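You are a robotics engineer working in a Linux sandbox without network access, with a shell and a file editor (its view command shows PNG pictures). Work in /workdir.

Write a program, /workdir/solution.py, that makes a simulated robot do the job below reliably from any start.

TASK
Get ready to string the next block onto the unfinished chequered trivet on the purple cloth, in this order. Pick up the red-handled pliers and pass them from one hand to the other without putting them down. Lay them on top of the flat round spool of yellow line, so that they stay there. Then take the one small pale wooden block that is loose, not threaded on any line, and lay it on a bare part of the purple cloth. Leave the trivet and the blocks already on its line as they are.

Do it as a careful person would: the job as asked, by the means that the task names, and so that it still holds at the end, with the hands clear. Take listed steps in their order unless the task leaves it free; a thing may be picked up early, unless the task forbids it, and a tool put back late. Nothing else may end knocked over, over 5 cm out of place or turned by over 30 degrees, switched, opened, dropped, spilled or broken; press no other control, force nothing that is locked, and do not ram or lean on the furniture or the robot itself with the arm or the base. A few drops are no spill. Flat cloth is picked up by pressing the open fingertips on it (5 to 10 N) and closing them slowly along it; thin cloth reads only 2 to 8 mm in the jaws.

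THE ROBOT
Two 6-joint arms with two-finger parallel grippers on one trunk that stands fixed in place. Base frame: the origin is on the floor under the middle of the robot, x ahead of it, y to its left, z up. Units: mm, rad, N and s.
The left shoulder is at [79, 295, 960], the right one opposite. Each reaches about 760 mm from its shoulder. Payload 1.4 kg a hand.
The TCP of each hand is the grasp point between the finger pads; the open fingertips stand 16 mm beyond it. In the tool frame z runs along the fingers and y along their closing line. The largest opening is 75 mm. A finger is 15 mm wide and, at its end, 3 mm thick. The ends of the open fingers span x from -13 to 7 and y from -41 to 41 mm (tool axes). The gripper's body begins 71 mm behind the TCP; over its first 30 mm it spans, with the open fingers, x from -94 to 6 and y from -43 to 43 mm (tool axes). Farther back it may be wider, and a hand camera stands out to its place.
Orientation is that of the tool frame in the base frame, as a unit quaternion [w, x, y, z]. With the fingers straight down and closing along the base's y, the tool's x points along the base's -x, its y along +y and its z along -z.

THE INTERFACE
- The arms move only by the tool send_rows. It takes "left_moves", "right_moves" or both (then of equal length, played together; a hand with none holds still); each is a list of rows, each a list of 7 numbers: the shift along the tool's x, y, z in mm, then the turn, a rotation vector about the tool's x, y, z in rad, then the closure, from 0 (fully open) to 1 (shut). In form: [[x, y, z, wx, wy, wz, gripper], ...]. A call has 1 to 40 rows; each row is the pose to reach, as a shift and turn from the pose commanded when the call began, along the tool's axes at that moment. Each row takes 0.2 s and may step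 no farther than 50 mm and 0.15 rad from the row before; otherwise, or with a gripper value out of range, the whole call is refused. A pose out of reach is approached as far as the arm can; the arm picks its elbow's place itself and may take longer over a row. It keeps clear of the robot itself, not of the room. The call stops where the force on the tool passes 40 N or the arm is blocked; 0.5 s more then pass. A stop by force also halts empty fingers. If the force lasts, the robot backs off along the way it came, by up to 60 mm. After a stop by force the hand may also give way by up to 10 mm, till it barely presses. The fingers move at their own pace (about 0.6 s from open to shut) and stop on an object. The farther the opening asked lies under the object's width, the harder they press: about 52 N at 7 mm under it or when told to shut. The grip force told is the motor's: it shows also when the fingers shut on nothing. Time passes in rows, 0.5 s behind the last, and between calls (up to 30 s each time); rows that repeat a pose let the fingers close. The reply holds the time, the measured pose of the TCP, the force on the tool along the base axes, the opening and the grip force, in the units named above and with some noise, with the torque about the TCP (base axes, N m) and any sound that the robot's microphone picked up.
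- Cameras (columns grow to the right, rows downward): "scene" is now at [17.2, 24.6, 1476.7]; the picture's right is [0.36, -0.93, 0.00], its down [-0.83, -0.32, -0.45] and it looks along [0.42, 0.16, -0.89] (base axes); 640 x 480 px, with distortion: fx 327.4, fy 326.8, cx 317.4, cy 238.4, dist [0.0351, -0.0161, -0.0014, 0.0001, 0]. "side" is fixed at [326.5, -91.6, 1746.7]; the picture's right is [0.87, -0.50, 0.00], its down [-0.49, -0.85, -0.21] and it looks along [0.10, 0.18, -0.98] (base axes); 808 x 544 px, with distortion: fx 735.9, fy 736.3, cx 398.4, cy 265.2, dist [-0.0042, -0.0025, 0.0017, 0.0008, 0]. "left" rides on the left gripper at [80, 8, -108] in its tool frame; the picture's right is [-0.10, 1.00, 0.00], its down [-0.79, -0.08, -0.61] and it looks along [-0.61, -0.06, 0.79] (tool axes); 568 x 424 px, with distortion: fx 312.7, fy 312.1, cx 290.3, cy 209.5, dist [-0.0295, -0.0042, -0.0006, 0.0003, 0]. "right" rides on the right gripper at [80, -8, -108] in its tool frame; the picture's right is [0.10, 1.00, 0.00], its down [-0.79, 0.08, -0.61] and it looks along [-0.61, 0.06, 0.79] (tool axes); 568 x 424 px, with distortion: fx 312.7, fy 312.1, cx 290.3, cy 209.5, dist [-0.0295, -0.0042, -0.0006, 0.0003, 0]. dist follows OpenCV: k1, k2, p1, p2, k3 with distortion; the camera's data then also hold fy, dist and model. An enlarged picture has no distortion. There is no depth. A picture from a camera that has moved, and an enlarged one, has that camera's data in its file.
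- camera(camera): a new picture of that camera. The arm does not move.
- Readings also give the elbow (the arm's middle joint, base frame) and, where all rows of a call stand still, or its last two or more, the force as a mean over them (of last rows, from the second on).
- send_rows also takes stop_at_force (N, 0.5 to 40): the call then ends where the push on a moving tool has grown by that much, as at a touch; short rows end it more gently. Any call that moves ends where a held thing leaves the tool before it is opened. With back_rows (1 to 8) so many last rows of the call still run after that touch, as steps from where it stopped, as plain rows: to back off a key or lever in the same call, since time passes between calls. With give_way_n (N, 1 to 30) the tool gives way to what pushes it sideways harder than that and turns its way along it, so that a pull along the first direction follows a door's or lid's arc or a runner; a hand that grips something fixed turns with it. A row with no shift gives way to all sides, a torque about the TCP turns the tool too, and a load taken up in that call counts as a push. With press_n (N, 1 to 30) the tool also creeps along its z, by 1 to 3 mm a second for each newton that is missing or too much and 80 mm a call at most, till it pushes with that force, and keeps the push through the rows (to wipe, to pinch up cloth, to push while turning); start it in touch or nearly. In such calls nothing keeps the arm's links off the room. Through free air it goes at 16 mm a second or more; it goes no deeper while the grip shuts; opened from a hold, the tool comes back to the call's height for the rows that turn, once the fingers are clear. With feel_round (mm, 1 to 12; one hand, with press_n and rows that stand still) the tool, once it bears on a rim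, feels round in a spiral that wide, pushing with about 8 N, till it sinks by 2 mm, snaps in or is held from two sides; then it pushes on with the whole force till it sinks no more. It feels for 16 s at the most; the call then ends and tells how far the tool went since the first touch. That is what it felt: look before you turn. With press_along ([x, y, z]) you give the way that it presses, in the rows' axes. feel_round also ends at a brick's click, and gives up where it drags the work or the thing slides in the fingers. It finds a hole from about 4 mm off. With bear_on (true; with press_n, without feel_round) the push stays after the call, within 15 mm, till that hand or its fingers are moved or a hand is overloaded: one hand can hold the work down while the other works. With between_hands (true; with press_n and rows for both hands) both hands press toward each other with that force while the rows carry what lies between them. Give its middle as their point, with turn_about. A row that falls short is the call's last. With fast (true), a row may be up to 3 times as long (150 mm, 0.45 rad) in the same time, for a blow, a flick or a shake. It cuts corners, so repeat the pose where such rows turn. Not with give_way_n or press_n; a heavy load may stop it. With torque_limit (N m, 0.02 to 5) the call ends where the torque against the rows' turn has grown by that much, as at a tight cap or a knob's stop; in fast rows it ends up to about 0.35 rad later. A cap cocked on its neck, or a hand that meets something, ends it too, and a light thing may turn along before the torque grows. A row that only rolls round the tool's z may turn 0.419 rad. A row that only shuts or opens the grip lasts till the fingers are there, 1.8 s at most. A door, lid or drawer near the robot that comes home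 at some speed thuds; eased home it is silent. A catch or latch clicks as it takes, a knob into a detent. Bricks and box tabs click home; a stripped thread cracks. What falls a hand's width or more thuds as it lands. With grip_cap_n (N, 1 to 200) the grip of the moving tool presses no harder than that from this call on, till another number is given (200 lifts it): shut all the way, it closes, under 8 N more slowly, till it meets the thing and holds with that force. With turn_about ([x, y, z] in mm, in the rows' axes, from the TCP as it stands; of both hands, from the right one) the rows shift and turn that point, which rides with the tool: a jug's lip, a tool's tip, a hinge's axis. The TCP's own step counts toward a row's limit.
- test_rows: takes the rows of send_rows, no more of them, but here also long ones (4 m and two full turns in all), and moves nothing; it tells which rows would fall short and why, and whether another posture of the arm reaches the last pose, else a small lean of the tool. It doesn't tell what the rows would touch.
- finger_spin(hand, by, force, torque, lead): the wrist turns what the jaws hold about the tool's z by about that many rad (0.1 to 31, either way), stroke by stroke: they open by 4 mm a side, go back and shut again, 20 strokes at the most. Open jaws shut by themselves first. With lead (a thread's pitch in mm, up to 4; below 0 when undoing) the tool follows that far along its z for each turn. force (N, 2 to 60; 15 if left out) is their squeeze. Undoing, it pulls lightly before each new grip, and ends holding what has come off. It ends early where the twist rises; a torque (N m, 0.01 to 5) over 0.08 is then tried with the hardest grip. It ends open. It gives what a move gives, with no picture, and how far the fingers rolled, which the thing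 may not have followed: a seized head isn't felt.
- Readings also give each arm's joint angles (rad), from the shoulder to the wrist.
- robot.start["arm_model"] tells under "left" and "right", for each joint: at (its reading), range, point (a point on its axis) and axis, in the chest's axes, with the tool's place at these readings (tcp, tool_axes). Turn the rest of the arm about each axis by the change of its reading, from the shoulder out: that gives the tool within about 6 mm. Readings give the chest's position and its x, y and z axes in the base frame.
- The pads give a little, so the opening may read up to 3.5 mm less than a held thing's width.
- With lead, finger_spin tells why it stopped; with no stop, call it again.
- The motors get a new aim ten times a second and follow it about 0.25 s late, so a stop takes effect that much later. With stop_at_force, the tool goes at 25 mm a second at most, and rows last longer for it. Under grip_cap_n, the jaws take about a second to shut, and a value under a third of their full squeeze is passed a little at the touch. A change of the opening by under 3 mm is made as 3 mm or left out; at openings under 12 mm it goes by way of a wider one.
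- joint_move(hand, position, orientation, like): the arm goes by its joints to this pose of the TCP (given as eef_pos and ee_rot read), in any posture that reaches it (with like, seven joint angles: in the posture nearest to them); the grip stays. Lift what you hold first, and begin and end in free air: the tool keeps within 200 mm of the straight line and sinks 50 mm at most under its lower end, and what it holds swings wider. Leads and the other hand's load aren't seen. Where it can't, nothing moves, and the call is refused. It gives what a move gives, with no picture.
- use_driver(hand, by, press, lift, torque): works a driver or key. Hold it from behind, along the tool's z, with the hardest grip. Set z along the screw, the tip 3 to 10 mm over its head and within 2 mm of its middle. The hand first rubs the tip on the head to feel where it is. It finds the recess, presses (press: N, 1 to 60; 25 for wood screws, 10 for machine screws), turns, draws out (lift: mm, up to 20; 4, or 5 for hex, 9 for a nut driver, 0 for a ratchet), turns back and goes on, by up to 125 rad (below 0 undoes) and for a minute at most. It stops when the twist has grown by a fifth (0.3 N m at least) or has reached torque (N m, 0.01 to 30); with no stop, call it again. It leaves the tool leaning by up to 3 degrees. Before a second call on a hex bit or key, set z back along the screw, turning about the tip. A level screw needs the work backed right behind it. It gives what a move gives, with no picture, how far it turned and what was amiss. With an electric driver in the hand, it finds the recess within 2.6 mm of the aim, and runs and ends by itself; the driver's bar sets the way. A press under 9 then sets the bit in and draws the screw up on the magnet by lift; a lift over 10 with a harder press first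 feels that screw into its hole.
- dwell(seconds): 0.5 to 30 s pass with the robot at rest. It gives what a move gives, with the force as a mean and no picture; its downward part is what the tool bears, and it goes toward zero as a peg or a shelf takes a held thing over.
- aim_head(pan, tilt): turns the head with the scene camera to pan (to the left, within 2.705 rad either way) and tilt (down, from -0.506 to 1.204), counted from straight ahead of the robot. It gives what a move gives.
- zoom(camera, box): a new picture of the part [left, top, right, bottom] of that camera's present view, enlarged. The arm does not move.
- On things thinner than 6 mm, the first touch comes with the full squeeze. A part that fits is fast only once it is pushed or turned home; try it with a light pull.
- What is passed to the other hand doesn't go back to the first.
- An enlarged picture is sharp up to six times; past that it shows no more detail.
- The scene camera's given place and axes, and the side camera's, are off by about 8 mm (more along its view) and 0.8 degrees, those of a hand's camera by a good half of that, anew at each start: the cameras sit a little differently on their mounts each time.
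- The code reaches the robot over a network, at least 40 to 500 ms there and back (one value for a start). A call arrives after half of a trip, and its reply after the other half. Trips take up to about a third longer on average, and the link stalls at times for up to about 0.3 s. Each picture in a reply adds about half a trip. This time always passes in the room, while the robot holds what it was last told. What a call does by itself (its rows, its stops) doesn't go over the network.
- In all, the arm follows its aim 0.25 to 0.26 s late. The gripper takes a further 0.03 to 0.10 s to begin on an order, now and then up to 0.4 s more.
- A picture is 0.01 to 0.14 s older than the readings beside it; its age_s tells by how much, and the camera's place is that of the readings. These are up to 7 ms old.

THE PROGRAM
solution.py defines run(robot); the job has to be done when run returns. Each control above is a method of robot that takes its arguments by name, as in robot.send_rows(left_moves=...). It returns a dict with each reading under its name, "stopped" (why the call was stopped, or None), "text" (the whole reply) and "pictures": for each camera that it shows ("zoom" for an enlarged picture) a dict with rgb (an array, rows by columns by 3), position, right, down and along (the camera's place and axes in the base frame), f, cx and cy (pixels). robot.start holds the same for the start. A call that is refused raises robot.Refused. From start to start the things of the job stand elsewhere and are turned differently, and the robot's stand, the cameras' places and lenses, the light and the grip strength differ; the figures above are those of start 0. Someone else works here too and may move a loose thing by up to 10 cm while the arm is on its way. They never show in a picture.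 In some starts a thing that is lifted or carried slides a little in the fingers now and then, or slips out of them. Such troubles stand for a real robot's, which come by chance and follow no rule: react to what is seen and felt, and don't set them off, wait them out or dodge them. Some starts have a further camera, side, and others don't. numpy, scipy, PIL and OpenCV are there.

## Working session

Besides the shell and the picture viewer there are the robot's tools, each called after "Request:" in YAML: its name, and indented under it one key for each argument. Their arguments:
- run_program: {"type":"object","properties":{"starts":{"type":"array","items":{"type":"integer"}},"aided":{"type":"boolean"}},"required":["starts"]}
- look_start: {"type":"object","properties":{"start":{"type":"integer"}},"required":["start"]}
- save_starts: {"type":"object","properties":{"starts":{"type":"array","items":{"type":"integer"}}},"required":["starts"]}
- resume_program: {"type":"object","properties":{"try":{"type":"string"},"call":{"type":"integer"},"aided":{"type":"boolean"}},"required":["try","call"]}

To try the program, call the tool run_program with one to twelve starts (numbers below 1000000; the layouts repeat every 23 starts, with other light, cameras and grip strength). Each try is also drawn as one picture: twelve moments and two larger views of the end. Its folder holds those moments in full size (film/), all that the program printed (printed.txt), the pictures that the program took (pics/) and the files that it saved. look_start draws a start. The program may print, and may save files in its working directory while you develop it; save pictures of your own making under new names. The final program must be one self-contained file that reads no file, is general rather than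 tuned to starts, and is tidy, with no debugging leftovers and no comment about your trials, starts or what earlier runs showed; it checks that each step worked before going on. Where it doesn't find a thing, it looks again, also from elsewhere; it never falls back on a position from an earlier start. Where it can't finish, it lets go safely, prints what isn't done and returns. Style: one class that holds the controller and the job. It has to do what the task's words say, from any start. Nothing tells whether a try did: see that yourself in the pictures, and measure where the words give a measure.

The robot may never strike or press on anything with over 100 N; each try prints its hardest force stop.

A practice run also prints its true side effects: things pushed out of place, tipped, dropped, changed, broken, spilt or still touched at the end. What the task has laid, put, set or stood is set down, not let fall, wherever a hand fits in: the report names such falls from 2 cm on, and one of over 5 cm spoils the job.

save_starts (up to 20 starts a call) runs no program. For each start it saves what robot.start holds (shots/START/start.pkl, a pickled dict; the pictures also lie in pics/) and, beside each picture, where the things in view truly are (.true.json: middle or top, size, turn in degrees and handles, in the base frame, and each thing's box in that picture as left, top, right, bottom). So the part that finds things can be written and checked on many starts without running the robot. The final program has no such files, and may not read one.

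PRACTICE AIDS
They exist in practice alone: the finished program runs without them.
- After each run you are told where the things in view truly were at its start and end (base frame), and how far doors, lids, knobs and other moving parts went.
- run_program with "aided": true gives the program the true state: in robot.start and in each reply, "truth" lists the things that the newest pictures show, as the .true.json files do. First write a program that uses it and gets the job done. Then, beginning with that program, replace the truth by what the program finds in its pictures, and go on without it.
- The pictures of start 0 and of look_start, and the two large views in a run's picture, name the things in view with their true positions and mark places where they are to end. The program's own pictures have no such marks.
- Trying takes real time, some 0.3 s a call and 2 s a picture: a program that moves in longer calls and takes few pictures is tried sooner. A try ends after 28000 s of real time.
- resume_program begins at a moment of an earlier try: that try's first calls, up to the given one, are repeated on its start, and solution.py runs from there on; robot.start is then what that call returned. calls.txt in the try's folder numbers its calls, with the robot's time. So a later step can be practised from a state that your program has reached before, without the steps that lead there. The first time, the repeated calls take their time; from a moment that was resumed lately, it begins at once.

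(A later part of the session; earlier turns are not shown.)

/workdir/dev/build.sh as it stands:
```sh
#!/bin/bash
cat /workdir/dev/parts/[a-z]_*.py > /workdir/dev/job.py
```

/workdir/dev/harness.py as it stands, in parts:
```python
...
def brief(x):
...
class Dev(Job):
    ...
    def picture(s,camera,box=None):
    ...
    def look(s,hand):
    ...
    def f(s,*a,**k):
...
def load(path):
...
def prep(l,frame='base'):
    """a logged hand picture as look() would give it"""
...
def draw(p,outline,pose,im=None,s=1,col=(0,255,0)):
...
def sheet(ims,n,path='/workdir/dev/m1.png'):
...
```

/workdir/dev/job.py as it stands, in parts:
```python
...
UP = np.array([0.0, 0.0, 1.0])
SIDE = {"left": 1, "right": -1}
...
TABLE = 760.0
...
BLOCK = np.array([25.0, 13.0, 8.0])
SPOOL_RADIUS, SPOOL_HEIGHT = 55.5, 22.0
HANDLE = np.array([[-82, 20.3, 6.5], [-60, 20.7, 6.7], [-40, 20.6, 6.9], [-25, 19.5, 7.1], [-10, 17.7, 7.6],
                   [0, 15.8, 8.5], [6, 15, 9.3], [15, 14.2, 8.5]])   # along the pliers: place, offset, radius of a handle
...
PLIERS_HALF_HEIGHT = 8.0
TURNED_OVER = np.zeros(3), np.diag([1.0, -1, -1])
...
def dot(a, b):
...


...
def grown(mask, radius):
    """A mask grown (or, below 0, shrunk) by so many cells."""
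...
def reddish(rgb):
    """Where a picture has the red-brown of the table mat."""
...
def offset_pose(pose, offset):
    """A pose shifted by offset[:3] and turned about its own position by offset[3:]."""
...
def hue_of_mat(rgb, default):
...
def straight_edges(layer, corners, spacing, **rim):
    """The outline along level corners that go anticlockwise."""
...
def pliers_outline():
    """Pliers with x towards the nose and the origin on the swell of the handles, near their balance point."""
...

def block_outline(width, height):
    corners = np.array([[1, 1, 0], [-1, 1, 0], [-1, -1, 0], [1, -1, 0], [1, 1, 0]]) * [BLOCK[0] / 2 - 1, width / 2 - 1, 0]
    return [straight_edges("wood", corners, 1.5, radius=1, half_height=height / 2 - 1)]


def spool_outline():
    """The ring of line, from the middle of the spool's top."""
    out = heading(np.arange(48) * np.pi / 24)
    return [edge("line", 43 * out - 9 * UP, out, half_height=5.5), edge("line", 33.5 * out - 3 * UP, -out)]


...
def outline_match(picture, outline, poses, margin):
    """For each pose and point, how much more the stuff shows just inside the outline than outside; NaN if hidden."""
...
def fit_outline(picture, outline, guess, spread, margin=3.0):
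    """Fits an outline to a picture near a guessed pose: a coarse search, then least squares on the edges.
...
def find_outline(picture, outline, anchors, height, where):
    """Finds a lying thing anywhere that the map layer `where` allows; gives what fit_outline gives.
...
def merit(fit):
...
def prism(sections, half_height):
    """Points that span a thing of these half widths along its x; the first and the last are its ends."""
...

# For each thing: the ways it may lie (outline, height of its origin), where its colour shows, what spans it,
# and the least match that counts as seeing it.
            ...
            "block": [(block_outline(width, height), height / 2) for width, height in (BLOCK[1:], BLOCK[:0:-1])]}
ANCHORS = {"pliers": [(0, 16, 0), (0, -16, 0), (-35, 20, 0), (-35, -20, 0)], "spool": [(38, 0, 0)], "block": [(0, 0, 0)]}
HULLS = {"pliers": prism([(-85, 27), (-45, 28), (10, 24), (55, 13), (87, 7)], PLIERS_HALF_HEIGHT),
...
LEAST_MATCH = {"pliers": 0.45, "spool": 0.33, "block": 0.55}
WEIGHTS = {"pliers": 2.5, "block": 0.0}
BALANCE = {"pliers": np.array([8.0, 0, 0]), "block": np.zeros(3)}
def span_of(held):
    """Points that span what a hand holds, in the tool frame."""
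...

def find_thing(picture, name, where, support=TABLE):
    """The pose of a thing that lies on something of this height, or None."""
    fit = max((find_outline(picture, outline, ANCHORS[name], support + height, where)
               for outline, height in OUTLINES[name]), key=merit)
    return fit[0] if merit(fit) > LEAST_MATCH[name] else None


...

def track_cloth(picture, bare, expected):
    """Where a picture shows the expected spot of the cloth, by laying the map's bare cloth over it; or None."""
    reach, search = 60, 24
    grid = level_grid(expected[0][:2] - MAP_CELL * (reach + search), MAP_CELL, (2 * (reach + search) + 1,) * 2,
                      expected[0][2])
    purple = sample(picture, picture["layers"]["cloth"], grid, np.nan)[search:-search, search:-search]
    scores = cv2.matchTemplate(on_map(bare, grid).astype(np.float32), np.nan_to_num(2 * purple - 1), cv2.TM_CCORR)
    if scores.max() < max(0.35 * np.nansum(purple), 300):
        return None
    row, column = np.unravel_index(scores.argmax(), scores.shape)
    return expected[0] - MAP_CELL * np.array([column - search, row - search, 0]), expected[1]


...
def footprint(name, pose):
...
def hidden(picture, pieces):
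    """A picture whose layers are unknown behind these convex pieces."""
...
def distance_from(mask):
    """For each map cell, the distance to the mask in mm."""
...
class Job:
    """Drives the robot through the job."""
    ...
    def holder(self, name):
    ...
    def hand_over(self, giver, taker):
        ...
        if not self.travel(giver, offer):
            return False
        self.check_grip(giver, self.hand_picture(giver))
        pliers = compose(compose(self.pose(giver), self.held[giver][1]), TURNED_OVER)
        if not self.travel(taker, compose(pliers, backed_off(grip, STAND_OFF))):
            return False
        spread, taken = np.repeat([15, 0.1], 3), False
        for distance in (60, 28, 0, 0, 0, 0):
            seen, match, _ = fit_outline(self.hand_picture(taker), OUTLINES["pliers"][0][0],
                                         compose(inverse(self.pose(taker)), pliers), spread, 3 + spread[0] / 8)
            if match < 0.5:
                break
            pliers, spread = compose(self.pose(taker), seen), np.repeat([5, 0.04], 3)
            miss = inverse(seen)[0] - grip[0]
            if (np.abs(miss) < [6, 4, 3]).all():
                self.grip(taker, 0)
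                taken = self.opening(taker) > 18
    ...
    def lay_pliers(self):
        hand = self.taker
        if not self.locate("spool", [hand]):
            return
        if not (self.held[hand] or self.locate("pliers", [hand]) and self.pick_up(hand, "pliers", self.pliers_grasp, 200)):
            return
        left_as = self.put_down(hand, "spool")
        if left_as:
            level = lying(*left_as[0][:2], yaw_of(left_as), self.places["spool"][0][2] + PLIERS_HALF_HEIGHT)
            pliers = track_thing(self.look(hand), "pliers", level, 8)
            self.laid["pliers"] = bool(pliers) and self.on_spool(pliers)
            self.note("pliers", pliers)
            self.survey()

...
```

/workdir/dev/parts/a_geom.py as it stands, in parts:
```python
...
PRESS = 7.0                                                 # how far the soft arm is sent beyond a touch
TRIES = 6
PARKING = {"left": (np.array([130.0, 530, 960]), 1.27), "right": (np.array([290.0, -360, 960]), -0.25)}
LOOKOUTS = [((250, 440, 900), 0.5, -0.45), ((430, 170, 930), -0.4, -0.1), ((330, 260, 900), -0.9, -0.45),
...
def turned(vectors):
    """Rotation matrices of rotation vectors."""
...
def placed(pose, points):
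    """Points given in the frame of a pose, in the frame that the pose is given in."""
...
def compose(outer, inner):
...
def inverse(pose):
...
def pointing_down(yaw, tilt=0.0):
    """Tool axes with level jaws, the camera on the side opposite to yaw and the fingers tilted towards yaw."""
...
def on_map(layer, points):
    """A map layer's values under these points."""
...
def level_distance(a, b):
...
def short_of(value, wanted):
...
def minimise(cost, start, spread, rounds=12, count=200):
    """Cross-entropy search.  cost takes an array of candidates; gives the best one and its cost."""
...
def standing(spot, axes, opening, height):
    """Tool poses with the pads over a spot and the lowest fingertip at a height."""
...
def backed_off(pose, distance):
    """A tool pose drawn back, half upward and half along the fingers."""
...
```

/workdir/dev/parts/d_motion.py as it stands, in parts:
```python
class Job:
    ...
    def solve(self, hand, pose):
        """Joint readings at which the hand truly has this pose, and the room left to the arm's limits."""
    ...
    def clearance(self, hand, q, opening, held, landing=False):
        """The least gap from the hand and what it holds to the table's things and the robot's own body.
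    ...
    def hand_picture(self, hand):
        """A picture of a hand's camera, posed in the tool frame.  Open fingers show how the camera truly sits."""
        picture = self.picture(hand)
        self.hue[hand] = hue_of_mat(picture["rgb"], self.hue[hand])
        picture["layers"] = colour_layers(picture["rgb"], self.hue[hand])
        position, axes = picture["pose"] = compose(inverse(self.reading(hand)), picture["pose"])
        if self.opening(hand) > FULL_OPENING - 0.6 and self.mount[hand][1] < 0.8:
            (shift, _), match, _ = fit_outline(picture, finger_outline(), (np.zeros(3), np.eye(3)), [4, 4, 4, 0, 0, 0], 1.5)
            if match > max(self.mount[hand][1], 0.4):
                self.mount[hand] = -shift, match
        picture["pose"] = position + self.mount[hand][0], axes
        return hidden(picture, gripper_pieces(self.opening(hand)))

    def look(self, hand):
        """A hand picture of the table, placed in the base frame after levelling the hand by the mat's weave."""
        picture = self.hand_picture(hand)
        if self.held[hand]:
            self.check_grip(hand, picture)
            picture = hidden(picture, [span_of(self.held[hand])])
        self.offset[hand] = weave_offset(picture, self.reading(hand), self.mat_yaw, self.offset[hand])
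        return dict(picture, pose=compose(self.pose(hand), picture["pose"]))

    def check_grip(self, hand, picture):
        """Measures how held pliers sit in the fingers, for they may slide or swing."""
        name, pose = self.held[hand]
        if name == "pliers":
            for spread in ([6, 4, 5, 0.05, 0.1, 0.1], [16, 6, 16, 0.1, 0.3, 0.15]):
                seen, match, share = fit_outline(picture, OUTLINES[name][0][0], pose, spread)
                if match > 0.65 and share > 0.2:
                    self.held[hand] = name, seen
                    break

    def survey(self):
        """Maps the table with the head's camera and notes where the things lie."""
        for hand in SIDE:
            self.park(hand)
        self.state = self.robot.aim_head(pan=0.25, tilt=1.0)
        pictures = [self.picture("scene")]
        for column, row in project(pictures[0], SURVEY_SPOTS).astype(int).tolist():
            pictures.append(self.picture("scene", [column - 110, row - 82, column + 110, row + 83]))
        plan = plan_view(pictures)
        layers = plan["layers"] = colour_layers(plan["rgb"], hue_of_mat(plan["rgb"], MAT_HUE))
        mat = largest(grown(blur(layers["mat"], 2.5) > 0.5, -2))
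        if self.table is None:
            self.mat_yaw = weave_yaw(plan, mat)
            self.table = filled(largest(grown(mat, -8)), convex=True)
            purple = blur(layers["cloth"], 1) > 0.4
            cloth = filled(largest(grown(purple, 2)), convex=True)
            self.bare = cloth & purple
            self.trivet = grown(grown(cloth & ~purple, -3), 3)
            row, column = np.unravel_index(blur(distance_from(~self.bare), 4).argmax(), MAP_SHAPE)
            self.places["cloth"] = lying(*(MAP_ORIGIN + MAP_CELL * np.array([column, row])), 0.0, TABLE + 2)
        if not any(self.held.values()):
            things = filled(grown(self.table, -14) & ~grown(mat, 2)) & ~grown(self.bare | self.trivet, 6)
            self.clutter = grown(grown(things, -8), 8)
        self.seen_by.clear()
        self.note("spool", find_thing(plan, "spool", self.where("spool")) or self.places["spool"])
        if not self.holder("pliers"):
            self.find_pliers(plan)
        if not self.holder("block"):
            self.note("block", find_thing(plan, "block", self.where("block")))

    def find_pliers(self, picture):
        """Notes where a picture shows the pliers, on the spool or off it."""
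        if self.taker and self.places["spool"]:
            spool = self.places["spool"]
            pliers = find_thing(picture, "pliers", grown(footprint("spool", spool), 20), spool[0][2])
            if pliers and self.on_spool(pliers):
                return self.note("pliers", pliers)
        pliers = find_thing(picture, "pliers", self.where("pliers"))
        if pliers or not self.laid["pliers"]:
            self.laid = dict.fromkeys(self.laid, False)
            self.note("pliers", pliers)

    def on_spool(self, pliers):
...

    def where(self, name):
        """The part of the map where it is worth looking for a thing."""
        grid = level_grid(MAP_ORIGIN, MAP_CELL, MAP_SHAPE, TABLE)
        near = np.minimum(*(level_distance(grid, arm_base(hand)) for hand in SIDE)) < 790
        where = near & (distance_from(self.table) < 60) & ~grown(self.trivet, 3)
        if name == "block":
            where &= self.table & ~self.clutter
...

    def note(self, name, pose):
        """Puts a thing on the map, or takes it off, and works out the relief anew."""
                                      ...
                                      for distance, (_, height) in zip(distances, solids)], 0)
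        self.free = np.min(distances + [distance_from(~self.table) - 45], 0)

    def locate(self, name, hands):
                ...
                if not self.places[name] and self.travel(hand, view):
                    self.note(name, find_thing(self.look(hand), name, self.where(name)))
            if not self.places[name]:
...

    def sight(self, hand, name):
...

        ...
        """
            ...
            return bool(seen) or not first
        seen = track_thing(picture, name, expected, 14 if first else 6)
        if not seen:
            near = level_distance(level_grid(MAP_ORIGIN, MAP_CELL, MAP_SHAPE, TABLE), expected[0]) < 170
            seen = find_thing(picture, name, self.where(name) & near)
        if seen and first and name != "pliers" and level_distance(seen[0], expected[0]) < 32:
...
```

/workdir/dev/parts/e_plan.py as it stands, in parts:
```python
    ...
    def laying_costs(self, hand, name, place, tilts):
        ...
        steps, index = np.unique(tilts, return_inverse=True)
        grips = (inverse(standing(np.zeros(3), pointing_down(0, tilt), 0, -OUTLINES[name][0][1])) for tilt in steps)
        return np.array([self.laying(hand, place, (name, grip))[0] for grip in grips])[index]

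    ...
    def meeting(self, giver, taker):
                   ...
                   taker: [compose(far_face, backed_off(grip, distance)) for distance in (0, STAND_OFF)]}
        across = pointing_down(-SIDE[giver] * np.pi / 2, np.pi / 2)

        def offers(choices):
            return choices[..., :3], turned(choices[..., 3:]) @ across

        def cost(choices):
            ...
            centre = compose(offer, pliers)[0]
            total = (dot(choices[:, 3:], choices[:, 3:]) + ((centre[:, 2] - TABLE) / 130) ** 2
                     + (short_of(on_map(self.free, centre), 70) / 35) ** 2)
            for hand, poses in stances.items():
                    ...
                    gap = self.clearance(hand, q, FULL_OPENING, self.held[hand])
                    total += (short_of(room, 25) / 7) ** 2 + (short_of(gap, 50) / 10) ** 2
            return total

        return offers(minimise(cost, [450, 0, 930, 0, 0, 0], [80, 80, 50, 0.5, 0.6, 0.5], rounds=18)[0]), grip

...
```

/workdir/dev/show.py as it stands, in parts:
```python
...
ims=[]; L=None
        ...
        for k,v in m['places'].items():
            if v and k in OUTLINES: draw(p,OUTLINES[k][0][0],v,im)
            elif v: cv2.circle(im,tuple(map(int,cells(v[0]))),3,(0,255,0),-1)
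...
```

View /workdir/dev/m1.png

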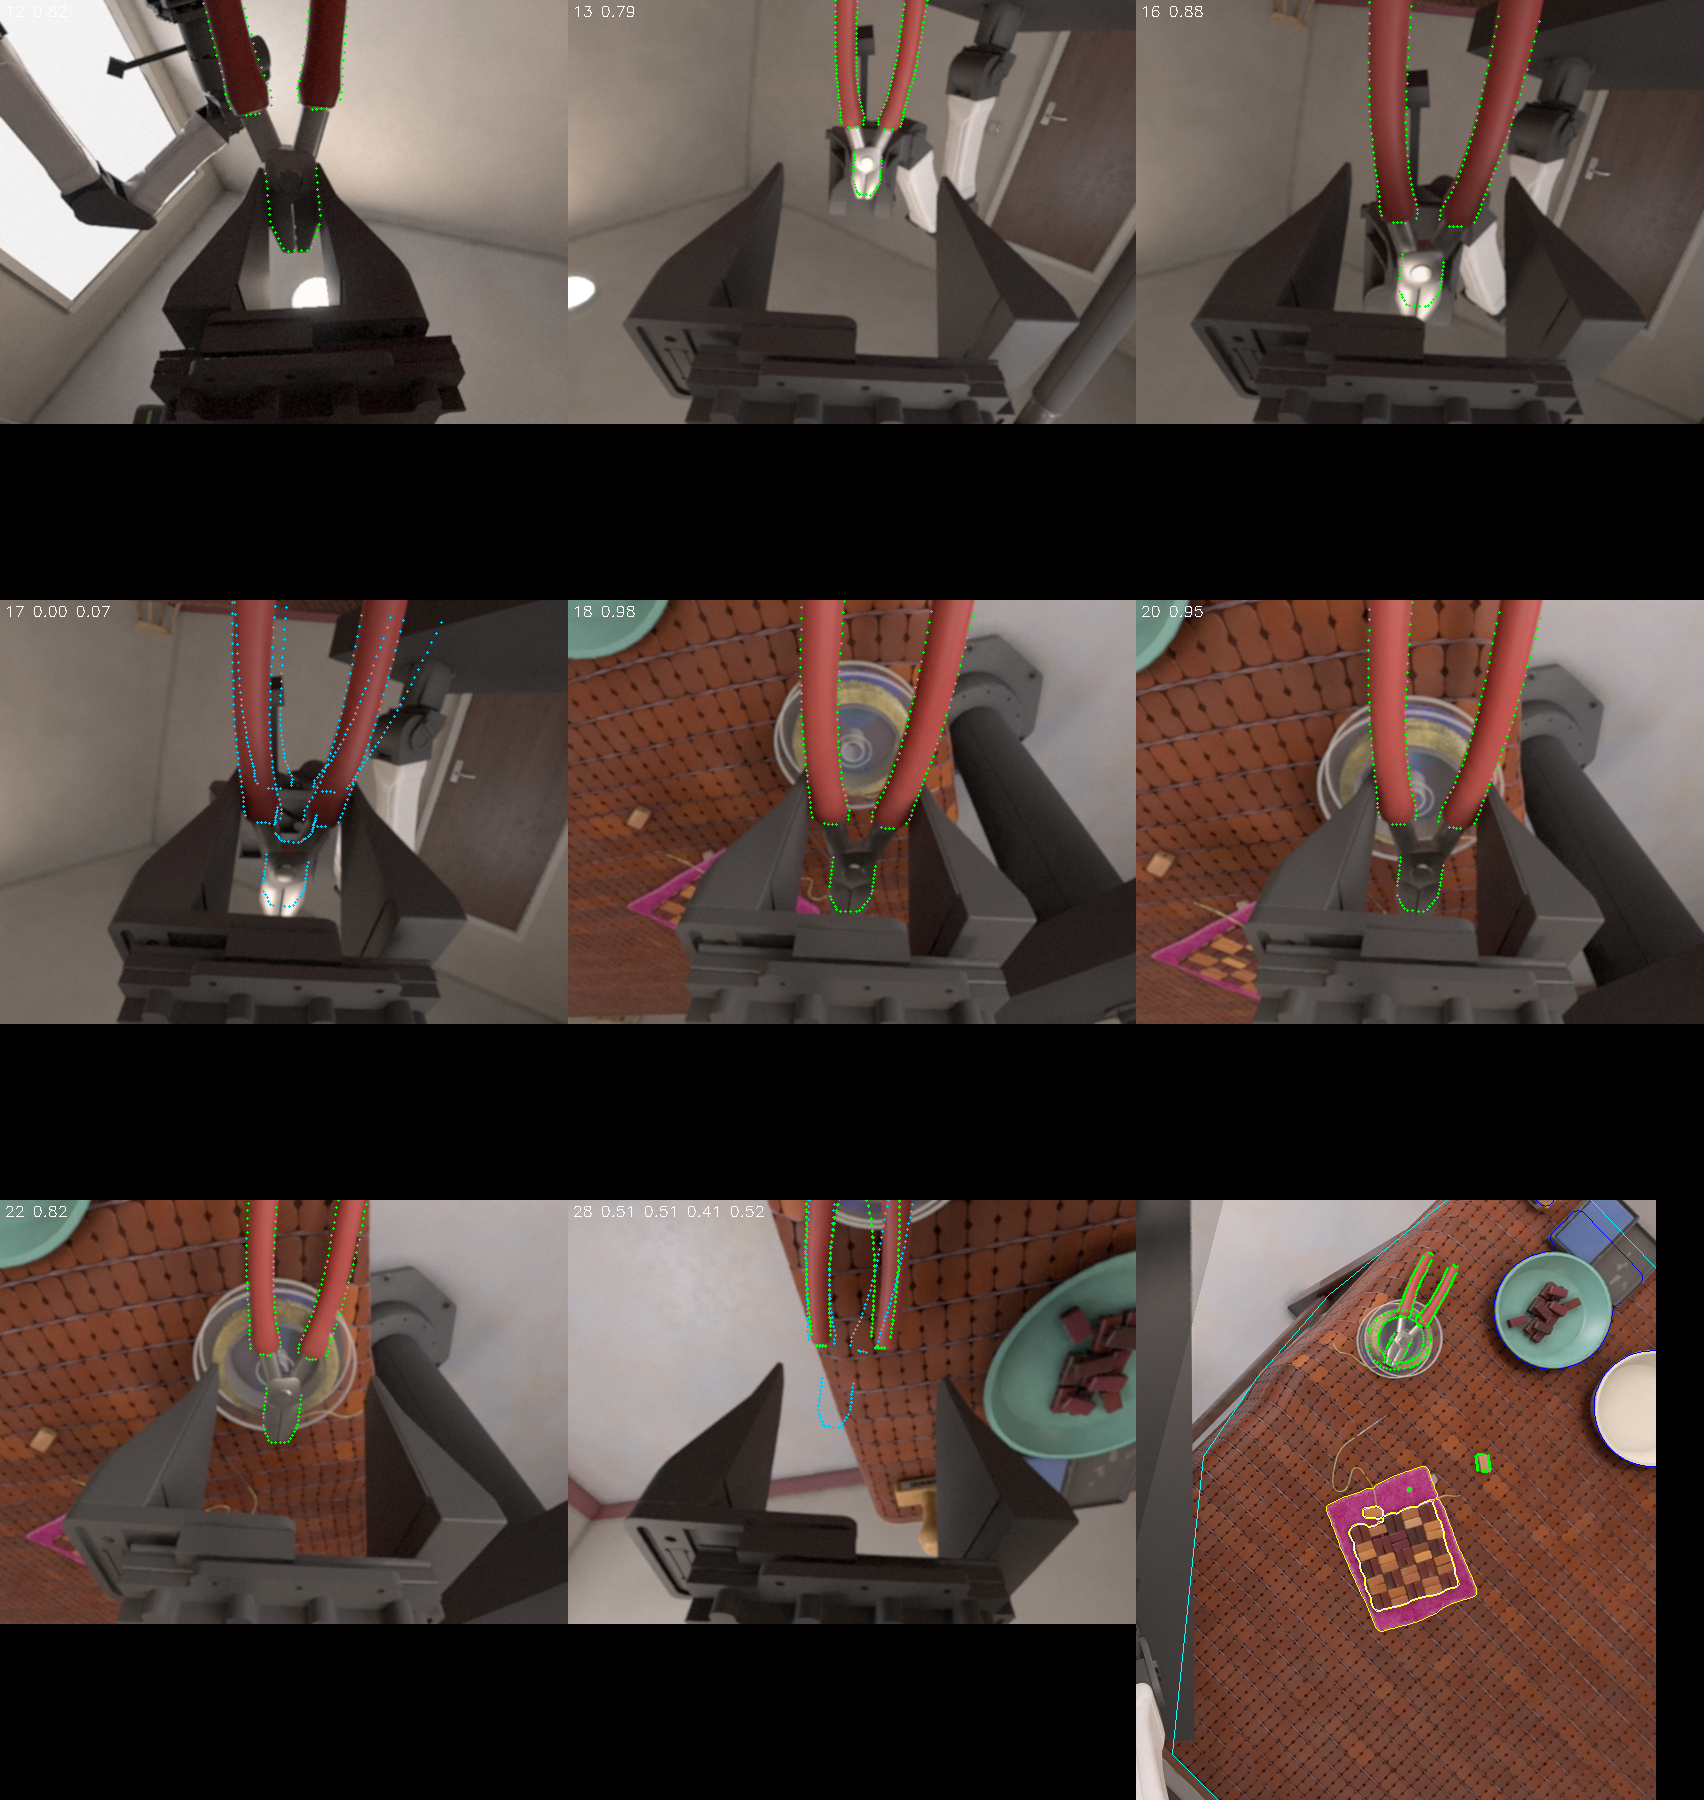

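```bash
cd /workdir; cat > dev/t15.py <<'E'
import sys; sys.path.insert(0,'dev')
from harness import *
L=load('runs/010_start1'); print([round(hue_of_mat(l['pic']['rgb'],-99)) for l in L[:23]]); print([round(float(reddish(l['pic']['rgb']).mean()),2) for l in L[:23]])
st=pickle.load(open('shots/1/start.pkl','rb'))
class R: start=st
j=Job(R); j.relief[:]=TABLE+10
for ug,tg,flip in ((50,10,0),(50,-10,np.pi),(-45,10,0),(50,30,0)):
  for tt in (0,20,40):
    pliers=inverse(standing(np.array([ug,0.,0]),pointing_down(flip,np.radians(tg)),24,-8)); j.held['left']=('pliers',pliers)
    grip=standing(np.zeros(3),pointing_down(0 if pliers[1][0,0]<0 else np.pi,np.radians(tt)),0,-10); far=compose(pliers,TURNED_OVER)
    st={'left':[compose(pliers,backed_off(inverse(pliers),d)) for d in(0,60)],'right':[compose(far,backed_off(grip,d)) for d in(0,90)]}
    across=pointing_down(-np.pi/2,np.pi/2); out=[]
    for xy in((400,60),(480,20),(560,0)):
        def cost(c):
            P=(np.c_[np.tile(xy,(len(c),1)),c[:,0]],turned(c[:,1:])@across@pliers[1]); offer=compose(P,inverse(pliers)); t=c[:,0]/100
            for h,ps in st.items():
                for p in ps:
                    q,room=j.solve(h,compose(offer,p)); t=t+short_of(room,10)+short_of(j.clearance(h,q,75,j.held[h]),35)
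            return t
        b,c=min((minimise(cost,[950,0,s,0],[60,.5,.7,.5],rounds=25) for s in(0,1.2)),key=lambda r:r[1]); A=turned(b[1:])@across
        out.append('%s z%.0f pen%.0f gz%s gx%s'%(xy,b[0],c-b[0]/100,A[:,2].round(1),A[:,0].round(1)))
    print(ug,tg,tt,' | '.join(out))
E
python dev/t15.py
```

```text
[12, 12, 12, 12, 12, 12, 12, 12, 12, 12, 12, 12, -99, -99, -99, -99, -99, 3, 12, 12, 12, 13, 12]
[0.59, 0.4, 0.25, 0.73, 0.88, 0.61, 0.59, 0.71, 0.72, 0.73, 0.73, 0.75, 0.09, 0.08, 0.1, 0.14, 0.19, 0.2, 0.47, 0.47, 0.47, 0.47, 0.46]
50 10 0 (400, 60) z902 pen0 gz[ 0.2 -1.   0. ] gx[-1.  -0.2 -0.1] | (480, 20) z874 pen0 gz[ 0.2 -1.   0.1] gx[-0.9 -0.2 -0.4] | (560, 0) z880 pen0 gz[ 0.1 -1.   0.1] gx[-0.9 -0.1 -0.5]
50 10 20 (400, 60) z876 pen0 gz[ 0.4 -0.9 -0.1] gx[-0.9 -0.4  0.2] | (480, 20) z875 pen0 gz[ 0.3 -1.  -0.1] gx[-0.9 -0.3  0.2] | (560, 0) z876 pen0 gz[ 0.2 -1.   0. ] gx[-1.  -0.2 -0. ]
50 10 40 (400, 60) z873 pen0 gz[ 0.6 -0.8 -0.2] gx[-0.8 -0.6  0.2] | (480, 20) z872 pen0 gz[ 0.5 -0.9 -0.1] gx[-0.9 -0.5  0.2] | (560, 0) z872 pen0 gz[ 0.3 -0.9 -0.1] gx[-0.9 -0.4  0.2]
50 -10 0 (400, 60) z893 pen0 gz[ 0.2 -1.  -0.1] gx[ 0.8  0.2 -0.5] | (480, 20) z879 pen0 gz[ 0.2 -1.  -0. ] gx[ 1.   0.2 -0.1] | (560, 0) z872 pen0 gz[ 0.1 -1.   0. ] gx[1.  0.1 0.2]
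50 -10 20 (400, 60) z929 pen0 gz[ 0.1 -1.  -0. ] gx[-1.  -0.1 -0. ] | (480, 20) z882 pen0 gz[ 0. -1. -0.] gx[-1.  -0.  -0.1] | (560, 0) z889 pen0 gz[-0. -1. -0.] gx[-0.9  0.  -0.3]
50 -10 40 (400, 60) z877 pen0 gz[ 0.2 -1.  -0.1] gx[-0.9 -0.2  0.3] | (480, 20) z865 pen0 gz[ 0.2 -1.  -0. ] gx[-1.  -0.2  0.2] | (560, 0) z862 pen0 gz[ 0.2 -1.   0. ] gx[-0.9 -0.2  0.3]
-45 10 0 (400, 60) z947 pen0 gz[ 0.2 -1.  -0. ] gx[-1.  -0.2 -0.1] | (480, 20) z893 pen0 gz[ 0.1 -1.   0. ] gx[-1.  -0.1 -0.2] | (560, 0) z890 pen0 gz[ 0. -1. -0.] gx[-0.9 -0.  -0.4]
-45 10 20 (400, 60) z875 pen0 gz[ 0.2 -1.  -0.1] gx[-0.9 -0.3  0.3] | (480, 20) z865 pen0 gz[ 0.2 -1.  -0. ] gx[-0.9 -0.2  0.2] | (560, 0) z863 pen0 gz[ 0.2 -1.  -0. ] gx[-0.9 -0.2  0.3]
-45 10 40 (400, 60) z864 pen0 gz[ 0.3 -0.9 -0.1] gx[-0.8 -0.3  0.6] | (480, 20) z859 pen0 gz[ 0.2 -1.  -0.1] gx[-0.9 -0.2  0.3] | (560, 0) z859 pen0 gz[ 0.3 -1.  -0.1] gx[-0.9 -0.3  0.3]
50 30 0 (400, 60) z877 pen0 gz[ 0.4 -0.9 -0.1] gx[-0.9 -0.4  0.2] | (480, 20) z876 pen0 gz[ 0.3 -1.  -0. ] gx[-1.  -0.3  0. ] | (560, 0) z875 pen0 gz[ 0.2 -1.  -0.1] gx[-1.  -0.2  0.2]
50 30 20 (400, 60) z873 pen0 gz[ 0.6 -0.8 -0.2] gx[-0.7 -0.6  0.2] | (480, 20) z872 pen0 gz[ 0.5 -0.8 -0.2] gx[-0.8 -0.5  0.2] | (560, 0) z872 pen0 gz[ 0.4 -0.9 -0.2] gx[-0.9 -0.4  0.2]
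50 30 40 (400, 60) z871 pen0 gz[ 0.7 -0.7 -0.3] gx[-0.6 -0.7  0.2] | (480, 20) z869 pen0 gz[ 0.7 -0.7 -0.2] gx[-0.7 -0.7  0.2] | (560, 0) z869 pen0 gz[ 0.5 -0.8 -0.2] gx[-0.8 -0.6  0.2]
```

```bash
cd /workdir; cat > dev/ed.py <<'E'
import glob
def sub(a,b,n=1):
    hits=[p for p in sorted(glob.glob('/workdir/dev/parts/*.py')) if a in open(p).read()]
    total=sum(open(p).read().count(a) for p in hits); assert total==n,(a,total)
    for p in hits: s=open(p).read(); open(p,'w').write(s.replace(a,b))
def between(a,b,new):
    hits=[p for p in sorted(glob.glob('/workdir/dev/parts/*.py')) if a in open(p).read()]; assert len(hits)==1,(a,hits)
    s=open(hits[0]).read(); assert s.count(a)==1,a; i=s.index(a); j=s.index(b,i+1) if b else len(s); open(hits[0],'w').write(s[:i]+new+s[j:])
E
python - <<'E'
import sys; sys.path.insert(0,'/workdir/dev')
from ed import *
between('def block_outline','def spool_outline','''def block_outline(width, height):
    """The block on its broad or its narrow side, from where its middle is when it lies flat."""
    corners = np.array([[1, 1, 0], [-1, 1, 0], [-1, -1, 0], [1, -1, 0], [1, 1, 0]]) * [BLOCK[0] / 2 - 1, width / 2 - 1, 0]
    return [straight_edges("wood", corners + (height - BLOCK[2]) / 2 * UP, 1.5, radius=1, half_height=height / 2 - 1)]


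''')
between('# For each thing:','ANCHORS =','''# For each thing: its outlines, the height of its origin, where its colour shows, what spans it,
# and the least match that counts as seeing it.
OUTLINES = {"pliers": [pliers_outline()], "spool": [spool_outline()],
            "block": [block_outline(BLOCK[1], BLOCK[2]), block_outline(BLOCK[2], BLOCK[1])]}
ORIGIN_HEIGHT = {"pliers": PLIERS_HALF_HEIGHT, "spool": SPOOL_HEIGHT, "block": BLOCK[2] / 2}
''')
between('def find_thing','def track_cloth','''def pieces_of(held):
    """What a hand holds, as convex pieces in the tool frame."""
    if held[0] != "pliers":
        return [span_of(held)]
    knots = [[(u, side * (v + y), z) for y, z in ((-r, 0), (r, 0), (0, -r), (0, r))] for side in (-1, 1) for u, v, r in HANDLE]
    pieces = [a + b for a, b in zip(knots, knots[1:]) if a[0][0] < b[0][0]]
    return [placed(held[1], np.array(piece)) for piece in pieces + [prism([(15, 19), (87, 9)], 5)]]


def find_thing(picture, name, where, support=TABLE):
    """The pose of a thing that lies on something of this height, or None."""
    fit = max((find_outline(picture, outline, ANCHORS[name], support + ORIGIN_HEIGHT[name], where)
               for outline in OUTLINES[name]), key=merit)
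    return fit[0] if merit(fit) > LEAST_MATCH[name] else None


def share_in_view(picture, name, pose):
    return np.isfinite(outline_match(picture, OUTLINES[name][0], (pose[0][None], pose[1][None]), 2.0)).mean()


def track_thing(picture, name, expected, leeway):
    """The pose of a thing that lies about where expected, or None."""
    spread = [leeway, leeway, 0, 0, 0, {"pliers": 0.1, "spool": 0, "block": 0.2}[name]]
    pose, match, share = max((fit_outline(picture, outline, expected, spread) for outline in OUTLINES[name]), key=merit)
    return pose if match > LEAST_MATCH[name] + 0.1 and share > 0.2 else None


''')
sub('OUTLINES[name][0][0], pose, spread)','OUTLINES[name][0], pose, spread)')
sub('OUTLINES["pliers"][0][0],','OUTLINES["pliers"][0],')
sub('-OUTLINES[name][0][1]','-ORIGIN_HEIGHT[name]')
sub('hidden(picture, [span_of(self.held[hand])])','hidden(picture, pieces_of(self.held[hand]))')
sub('''        self.hue[hand] = hue_of_mat(picture["rgb"], self.hue[hand])
''','''        if not self.holder("pliers"):
            self.hue[hand] = hue_of_mat(picture["rgb"], self.hue[hand])
''')
between('    def find_pliers','    def where','''    def find(self, picture, name, where):
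        """The pose of a thing in a picture, or None.  Once passed, the pliers may also lie on the spool."""
        spool = self.places["spool"]
        if name == "pliers" and self.taker and spool:
            pliers = find_thing(picture, name, where & grown(footprint("spool", spool), 40), spool[0][2])
            if pliers and self.off_centre(pliers) < SPOOL_RADIUS:
                return pliers
        return find_thing(picture, name, where)

    def off_centre(self, pliers):
        """How far the pliers' balance point is from the middle of the spool's top; inf if they lie lower."""
        spool = self.places["spool"][0]
        return level_distance(placed(pliers, BALANCE["pliers"][None])[0], spool) if pliers[0][2] > spool[2] else np.inf

''')
between('        self.note("spool", find_thing(plan','    def find(self','''        self.note("spool", self.find(plan, "spool", self.where("spool")) or self.places["spool"])
        if not self.holder("pliers"):
            pliers = self.find(plan, "pliers", self.where("pliers"))
            if pliers and self.off_centre(pliers) > WELL_LAID + 10:
                self.laid = dict.fromkeys(self.laid, False)
            self.note("pliers", pliers or self.laid["pliers"] and self.places["pliers"] or None)
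        if not self.holder("block"):
            self.note("block", self.find(plan, "block", self.where("block")))

''')
sub('if pliers and self.off_centre(pliers) > WELL_LAID + 10:','if self.laid["pliers"] and pliers and self.off_centre(pliers) > WELL_LAID + 10:')
sub('bool(pliers) and self.on_spool(pliers)','bool(pliers) and self.off_centre(pliers) < WELL_LAID')
sub('TRIES = 6\n','WELL_LAID = 25.0                                            # how far off the spool\'s middle the pliers may balance\nTRIES = 6\n')
sub('self.note(name, find_thing(self.look(hand), name, self.where(name)))','self.note(name, self.find(self.look(hand), name, self.where(name)))')
sub('''        seen = track_thing(picture, name, expected, 14 if first else 6)
''','''        if not first and share_in_view(picture, name, expected) < 0.3:
            return True
        seen = track_thing(picture, name, expected, 14 if first else 6)
''')
sub('seen = find_thing(picture, name, self.where(name) & near)','seen = self.find(picture, name, self.where(name) & near)')
sub('[distance_from(~self.table) - 45]','[0.6 * (distance_from(~self.table) - 50)]')
between('        across = pointing_down(-SIDE','        def offers','''        across = pointing_down(-SIDE[giver] * np.pi / 2, np.pi / 2) @ turned(SIDE[giver] * np.pi / 2 * UP)
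        free = np.minimum(self.free, distance_from(footprint("block", self.places["block"]))) if self.places["block"] else self.free

''')
sub('''            total = (dot(choices[:, 3:], choices[:, 3:]) + ((centre[:, 2] - TABLE) / 130) ** 2
                     + (short_of(on_map(self.free, centre), 70) / 35) ** 2)''','''            total = (dot(choices[:, 3:], choices[:, 3:]) + ((centre[:, 2] - TABLE) / 70) ** 2
                     + (short_of(on_map(free, centre), 75) / 25) ** 2)''')
sub('total += (short_of(room, 25) / 7) ** 2 + (short_of(gap, 50) / 10) ** 2','total += (short_of(room, 20) / 6) ** 2 + (short_of(gap, 55) / 10) ** 2')
sub('[450, 0, 930, 0, 0, 0], [80, 80, 50, 0.5, 0.6, 0.5]','[500, 20, 900, 0, 0, 0], [80, 70, 40, 0.3, 0.4, 0.3]')
E
sed -i 's/OUTLINES\[k\]\[0\]\[0\]/OUTLINES[k][0]/' dev/show.py; dev/build.sh; python - <<'E'
import sys; sys.path.insert(0,'/workdir/dev')
from harness import *
print(pointing_down(-np.pi/2,np.pi/2)@turned(np.pi/2*UP))
L=load('/workdir/runs/010_start1'); ims=[]
for i in (18,19,20,21):
    l=L[i]; p=hidden(prep(l,'tool'),pieces_of(l['held']['right'])); p['pose']=compose(offset_pose(l['reading']['right'],l['offset']['right']),p['pose'])
    e=l['places']['spool']; f=fit_outline(p,OUTLINES['spool'][0],e,[14,14,0,0,0,0]); print(share_in_view(p,'spool',e),brief(f)); ims.append(draw(p,OUTLINES['spool'][0],f[0]))
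    ims.append(np.repeat(np.nan_to_num(p['layers']['line'],nan=.3)[...,None]*255,3,2).astype(np.uint8))
sheet([ims[0],ims[1],ims[6]],3)
E
```

```text
[[ 1.  0.  0.]
 [ 0. -0. -1.]
 [-0.  1. -0.]]
0.3125 ([485.7 -89.3 782. ]@-84, 0.9, 0.4)
0.20833333333333334 ([486.6 -87.4 782. ]@-84, 0.9, 0.2)
0.19791666666666666 ([486.7 -88.9 782. ]@-84, 0.8, 0.2)
0.1875 ([486.1 -89.8 782. ]@-84, 0.5, 0.2)
```

View /workdir/dev/m1.png

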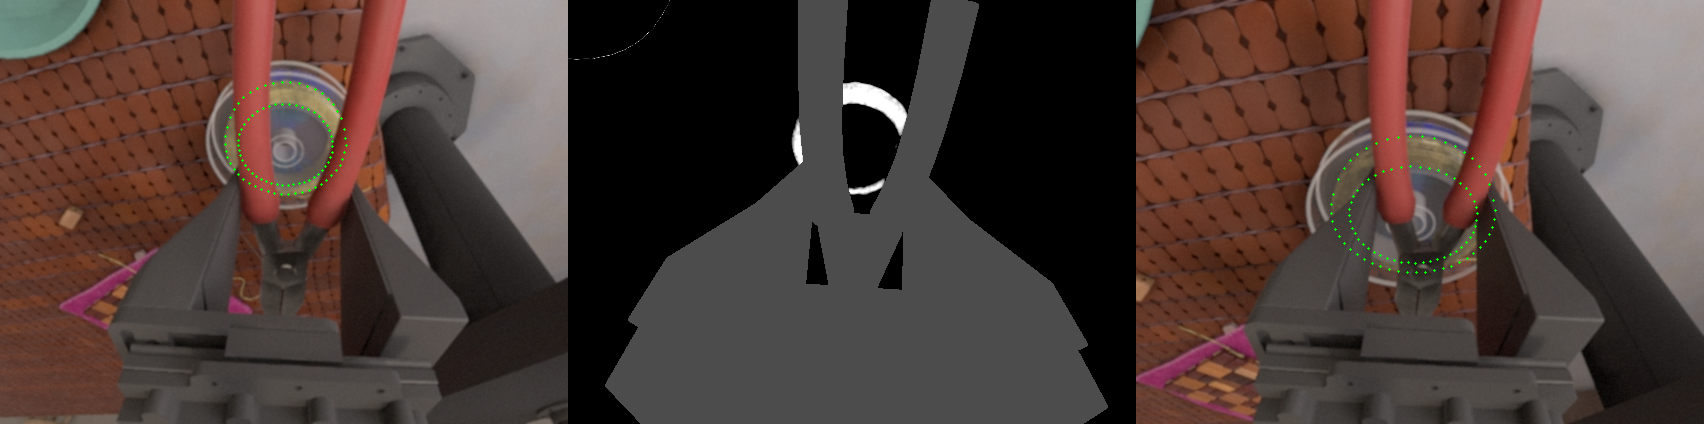

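```bash
cd /workdir; python - <<'E'
import sys; sys.path.insert(0,'/workdir/dev')
from ed import *
sub('turned(SIDE[giver] * np.pi / 2 * UP)','turned(-SIDE[giver] * np.pi / 2 * UP)')
sub('LEAST_MATCH[name] + 0.1 and share > 0.2','LEAST_MATCH[name] + 0.1 and share > 0.5 * LEAST_SHARE[name]')
sub('share_in_view(picture, name, expected) < 0.3','share_in_view(picture, name, expected) < LEAST_SHARE[name]')
sub('WEIGHTS = {','LEAST_SHARE = {"pliers": 0.25, "spool": 0.2, "block": 0.5}\nWEIGHTS = {')
sub('# and the least match that counts as seeing it.','# the least match that counts as seeing it, and how much of it must be in view to judge.')
E
dev/build.sh; cat > dev/brief.sh <<'E'
#!/bin/bash
# brief.sh RUN : the log without plain moves
grep -v -E ' move [lr] | grip [lr] ' /workdir/runs/${1/_/_start}/dbg.txt | sed -E 's/  +/ /g; s/\[ /[/g; s/\. / /g; s/\.\]/]/g; s/\.0,/,/g' | cut -c1-${2:-190}
E
chmod +x dev/brief.sh
```

```text
(no output)
```

Request:
run_program:
  starts: [1,8]
  aided: true

```text
start 1: the program ran to its end; ended at 296 s after 130 calls; force stops 0; side effects: none; picture: runs/011_start1/film.png
truly, at the start (base frame, mm): pliers middle [231.0, 412.0, 768.0], turned 50.0 degrees; line spool middle [483.0, -91.0, 771.0], turned -12.0 degrees; pale wooden block middle [610.0, 89.0, 764.0], turned 79.0 degrees; microfibre cloth middle [491.0, 216.0, 761.0], its own corners [[456.0, 336.0, 762.0], [381.0, 153.0, 762.0], [527.0, 93.0, 762.0], [601.0, 282.0, 762.0]], 100% lying open; spool line middle [428.0, -64.0, 764.0]; block pair middle [427.0, 191.0, 767.0], turned to -0.1 degrees (shut 0.0, open 16.0); block pair middle [434.0, 216.0, 767.0], turned to -0.1 degrees (shut 0.0, open 16.0); block pair middle [442.0, 241.0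, 767.0], turned to -1.5 degrees (shut 0.0, open 16.0); block pair middle [449.0, 265.0, 767.0], turned to 0.0 degrees (shut 0.0, open 16.0); inner strung block middle [452.0, 186.0, 766.0], turned -17.0 degrees; block pair middle [459.0, 208.0, 766.0], turned to -0.1 degrees (shut 0.0, open 16.0); block pair middle [457.0, 290.0, 767.0], turned to 0.1 degrees (shut 0.0, open 16.0); block pair middle [466.0, 233.0, 766.0], turned to -0.8 degrees (shut 0.0, open 16.0); outer strung block middle [446.0, 160.0, 766.0], turned -3.0 degrees; block pair middle [474.0, 258.0, 766.0], turned to 0.0 degrees (shut 0.0, open 16.0); working line middle [424.0, 116.0, 762.0]
truly, at the end (base frame, mm): pliers middle [470.0, -110.0, 790.0], turned 90.0 degrees; line spool middle [475.0, -92.0, 771.0], turned -11.0 degrees; pale wooden block middle [500.0, 125.0, 767.0], turned 80.0 degrees; microfibre cloth middle [492.0, 211.0, 761.0], its own corners [[457.0, 332.0, 762.0], [387.0, 147.0, 762.0], [531.0, 90.0, 762.0], [600.0, 275.0, 762.0]], 100% lying open; spool line middle [420.0, -66.0, 764.0]; rubber stamp middle [682.0, -307.0, 797.0], turned -135.0 degrees
truly, parts that move: block pair turns from 0 (shut) to 16 (open) degrees: -0.1 at the start, -0.1 to -0.1 on the way, -0.1 at the end; block pair turns from 0 (shut) to 16 (open) degrees: -0.1 at the start, -0.1 to -0.1 on the way, -0.1 at the end; block pair turns from 0 (shut) to 16 (open) degrees: -1.5 at the start, -1.5 to -1.5 on the way, -1.5 at the end; block pair turns from 0 (shut) to 16 (open) degrees: 0 at the start, 0 to 0 on the way, 0 at the end; block pair turns from 0 (shut) to 16 (open) degrees: -0.1 at the start, -0.1 to -0.1 on the way, -0.1 at the end; block pair turns from 0 (shut) to 16 (open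) degrees: 0.1 at the start, 0.1 to 0.1 on the way, 0.1 at the end; block pair turns from 0 (shut) to 16 (open) degrees: -0.8 at the start, -0.8 to -0.8 on the way, -0.8 at the end; block pair turns from 0 (shut) to 16 (open) degrees: 0 at the start, 0 to 0 on the way, 0 at the end
Not done: lay the loose block on the cloth

start 8: the program ran to its end; ended at 272 s after 121 calls; force stops 0; side effects: none; picture: runs/011_start8/film.png
truly, at the start (base frame, mm): pliers middle [322.0, 297.0, 768.0], turned -93.0 degrees; line spool middle [618.0, -54.0, 771.0], turned 124.0 degrees; pale wooden block middle [711.0, -13.0, 764.0], turned -103.0 degrees; microfibre cloth middle [562.0, 216.0, 761.0], its own corners [[527.0, 336.0, 762.0], [452.0, 153.0, 762.0], [598.0, 93.0, 762.0], [672.0, 282.0, 762.0]], 100% lying open; block pair middle [497.0, 191.0, 767.0], turned to -0.1 degrees (shut 0.0, open 16.0); block pair middle [505.0, 216.0, 767.0], turned to -0.1 degrees (shut 0.0, open 16.0); block pair middle [512.0, 241.0, 767.0], turned to -1.5 degrees (shut 0.0, open 16.0); block pair middle [520.0, 265.0, 767.0], turned to 0.0 degrees (shut 0.0, open 16.0); inner strung block middle [523.0, 186.0, 766.0], turned -17.0 degrees; outer strung block middle [516.0, 160.0, 766.0], turned -3.0 degrees; block pair middle [530.0, 208.0, 766.0], turned to -0.1 degrees (shut 0.0, open 16.0); working line middle [495.0, 116.0, 762.0]; block pair middle [537.0, 233.0, 766.0], turned to -0.8 degrees (shut 0.0, open 16.0); block pair middle [527.0, 290.0, 767.0], turned to 0.1 degrees (shut 0.0, open 16.0); block pair middle [544.0, 258.0, 766.0], turned to 0.0 degrees (shut 0.0, open 16.0); block pair middle [547.0, 176.0, 766.0], turned to -0.1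 degrees (shut 0.0, open 16.0)
truly, at the end (base frame, mm): pliers middle [635.0, -49.0, 790.0], turned 159.0 degrees; line spool middle [619.0, -53.0, 771.0], turned 124.0 degrees; pale wooden block middle [711.0, -13.0, 764.0], turned -103.0 degrees; microfibre cloth middle [562.0, 216.0, 761.0], its own corners [[527.0, 336.0, 762.0], [452.0, 153.0, 762.0], [598.0, 93.0, 762.0], [672.0, 282.0, 762.0]], 100% lying open
truly, parts that move: block pair turns from 0 (shut) to 16 (open) degrees: -0.1 at the start, -0.1 to -0 on the way, -0 at the end; block pair turns from 0 (shut) to 16 (open) degrees: -0.1 at the start, -0.1 to -0.1 on the way, -0.1 at the end; block pair turns from 0 (shut) to 16 (open) degrees: -1.5 at the start, -1.5 to -1.5 on the way, -1.5 at the end; block pair turns from 0 (shut) to 16 (open) degrees: 0 at the start, 0 to 0 on the way, 0 at the end; block pair turns from 0 (shut) to 16 (open) degrees: -0.1 at the start, -0.1 to -0.1 on the way, -0.1 at the end; block pair turns from 0 (shut) to 16 (open) degrees: -0.8 at the start, -0.8 to -0.8 on the way, -0.8 at the end; block pair turns from 0 (shut) to 16 (open) degrees: 0.1 at the start, 0.1 to 0.1 on the way, 0.1 at the end; block pair turns from 0 (shut) to 16 (open) degrees: 0 at the start, 0 to 0 on the way, 0 at the end
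Not done: lay the loose block on the cloth
```

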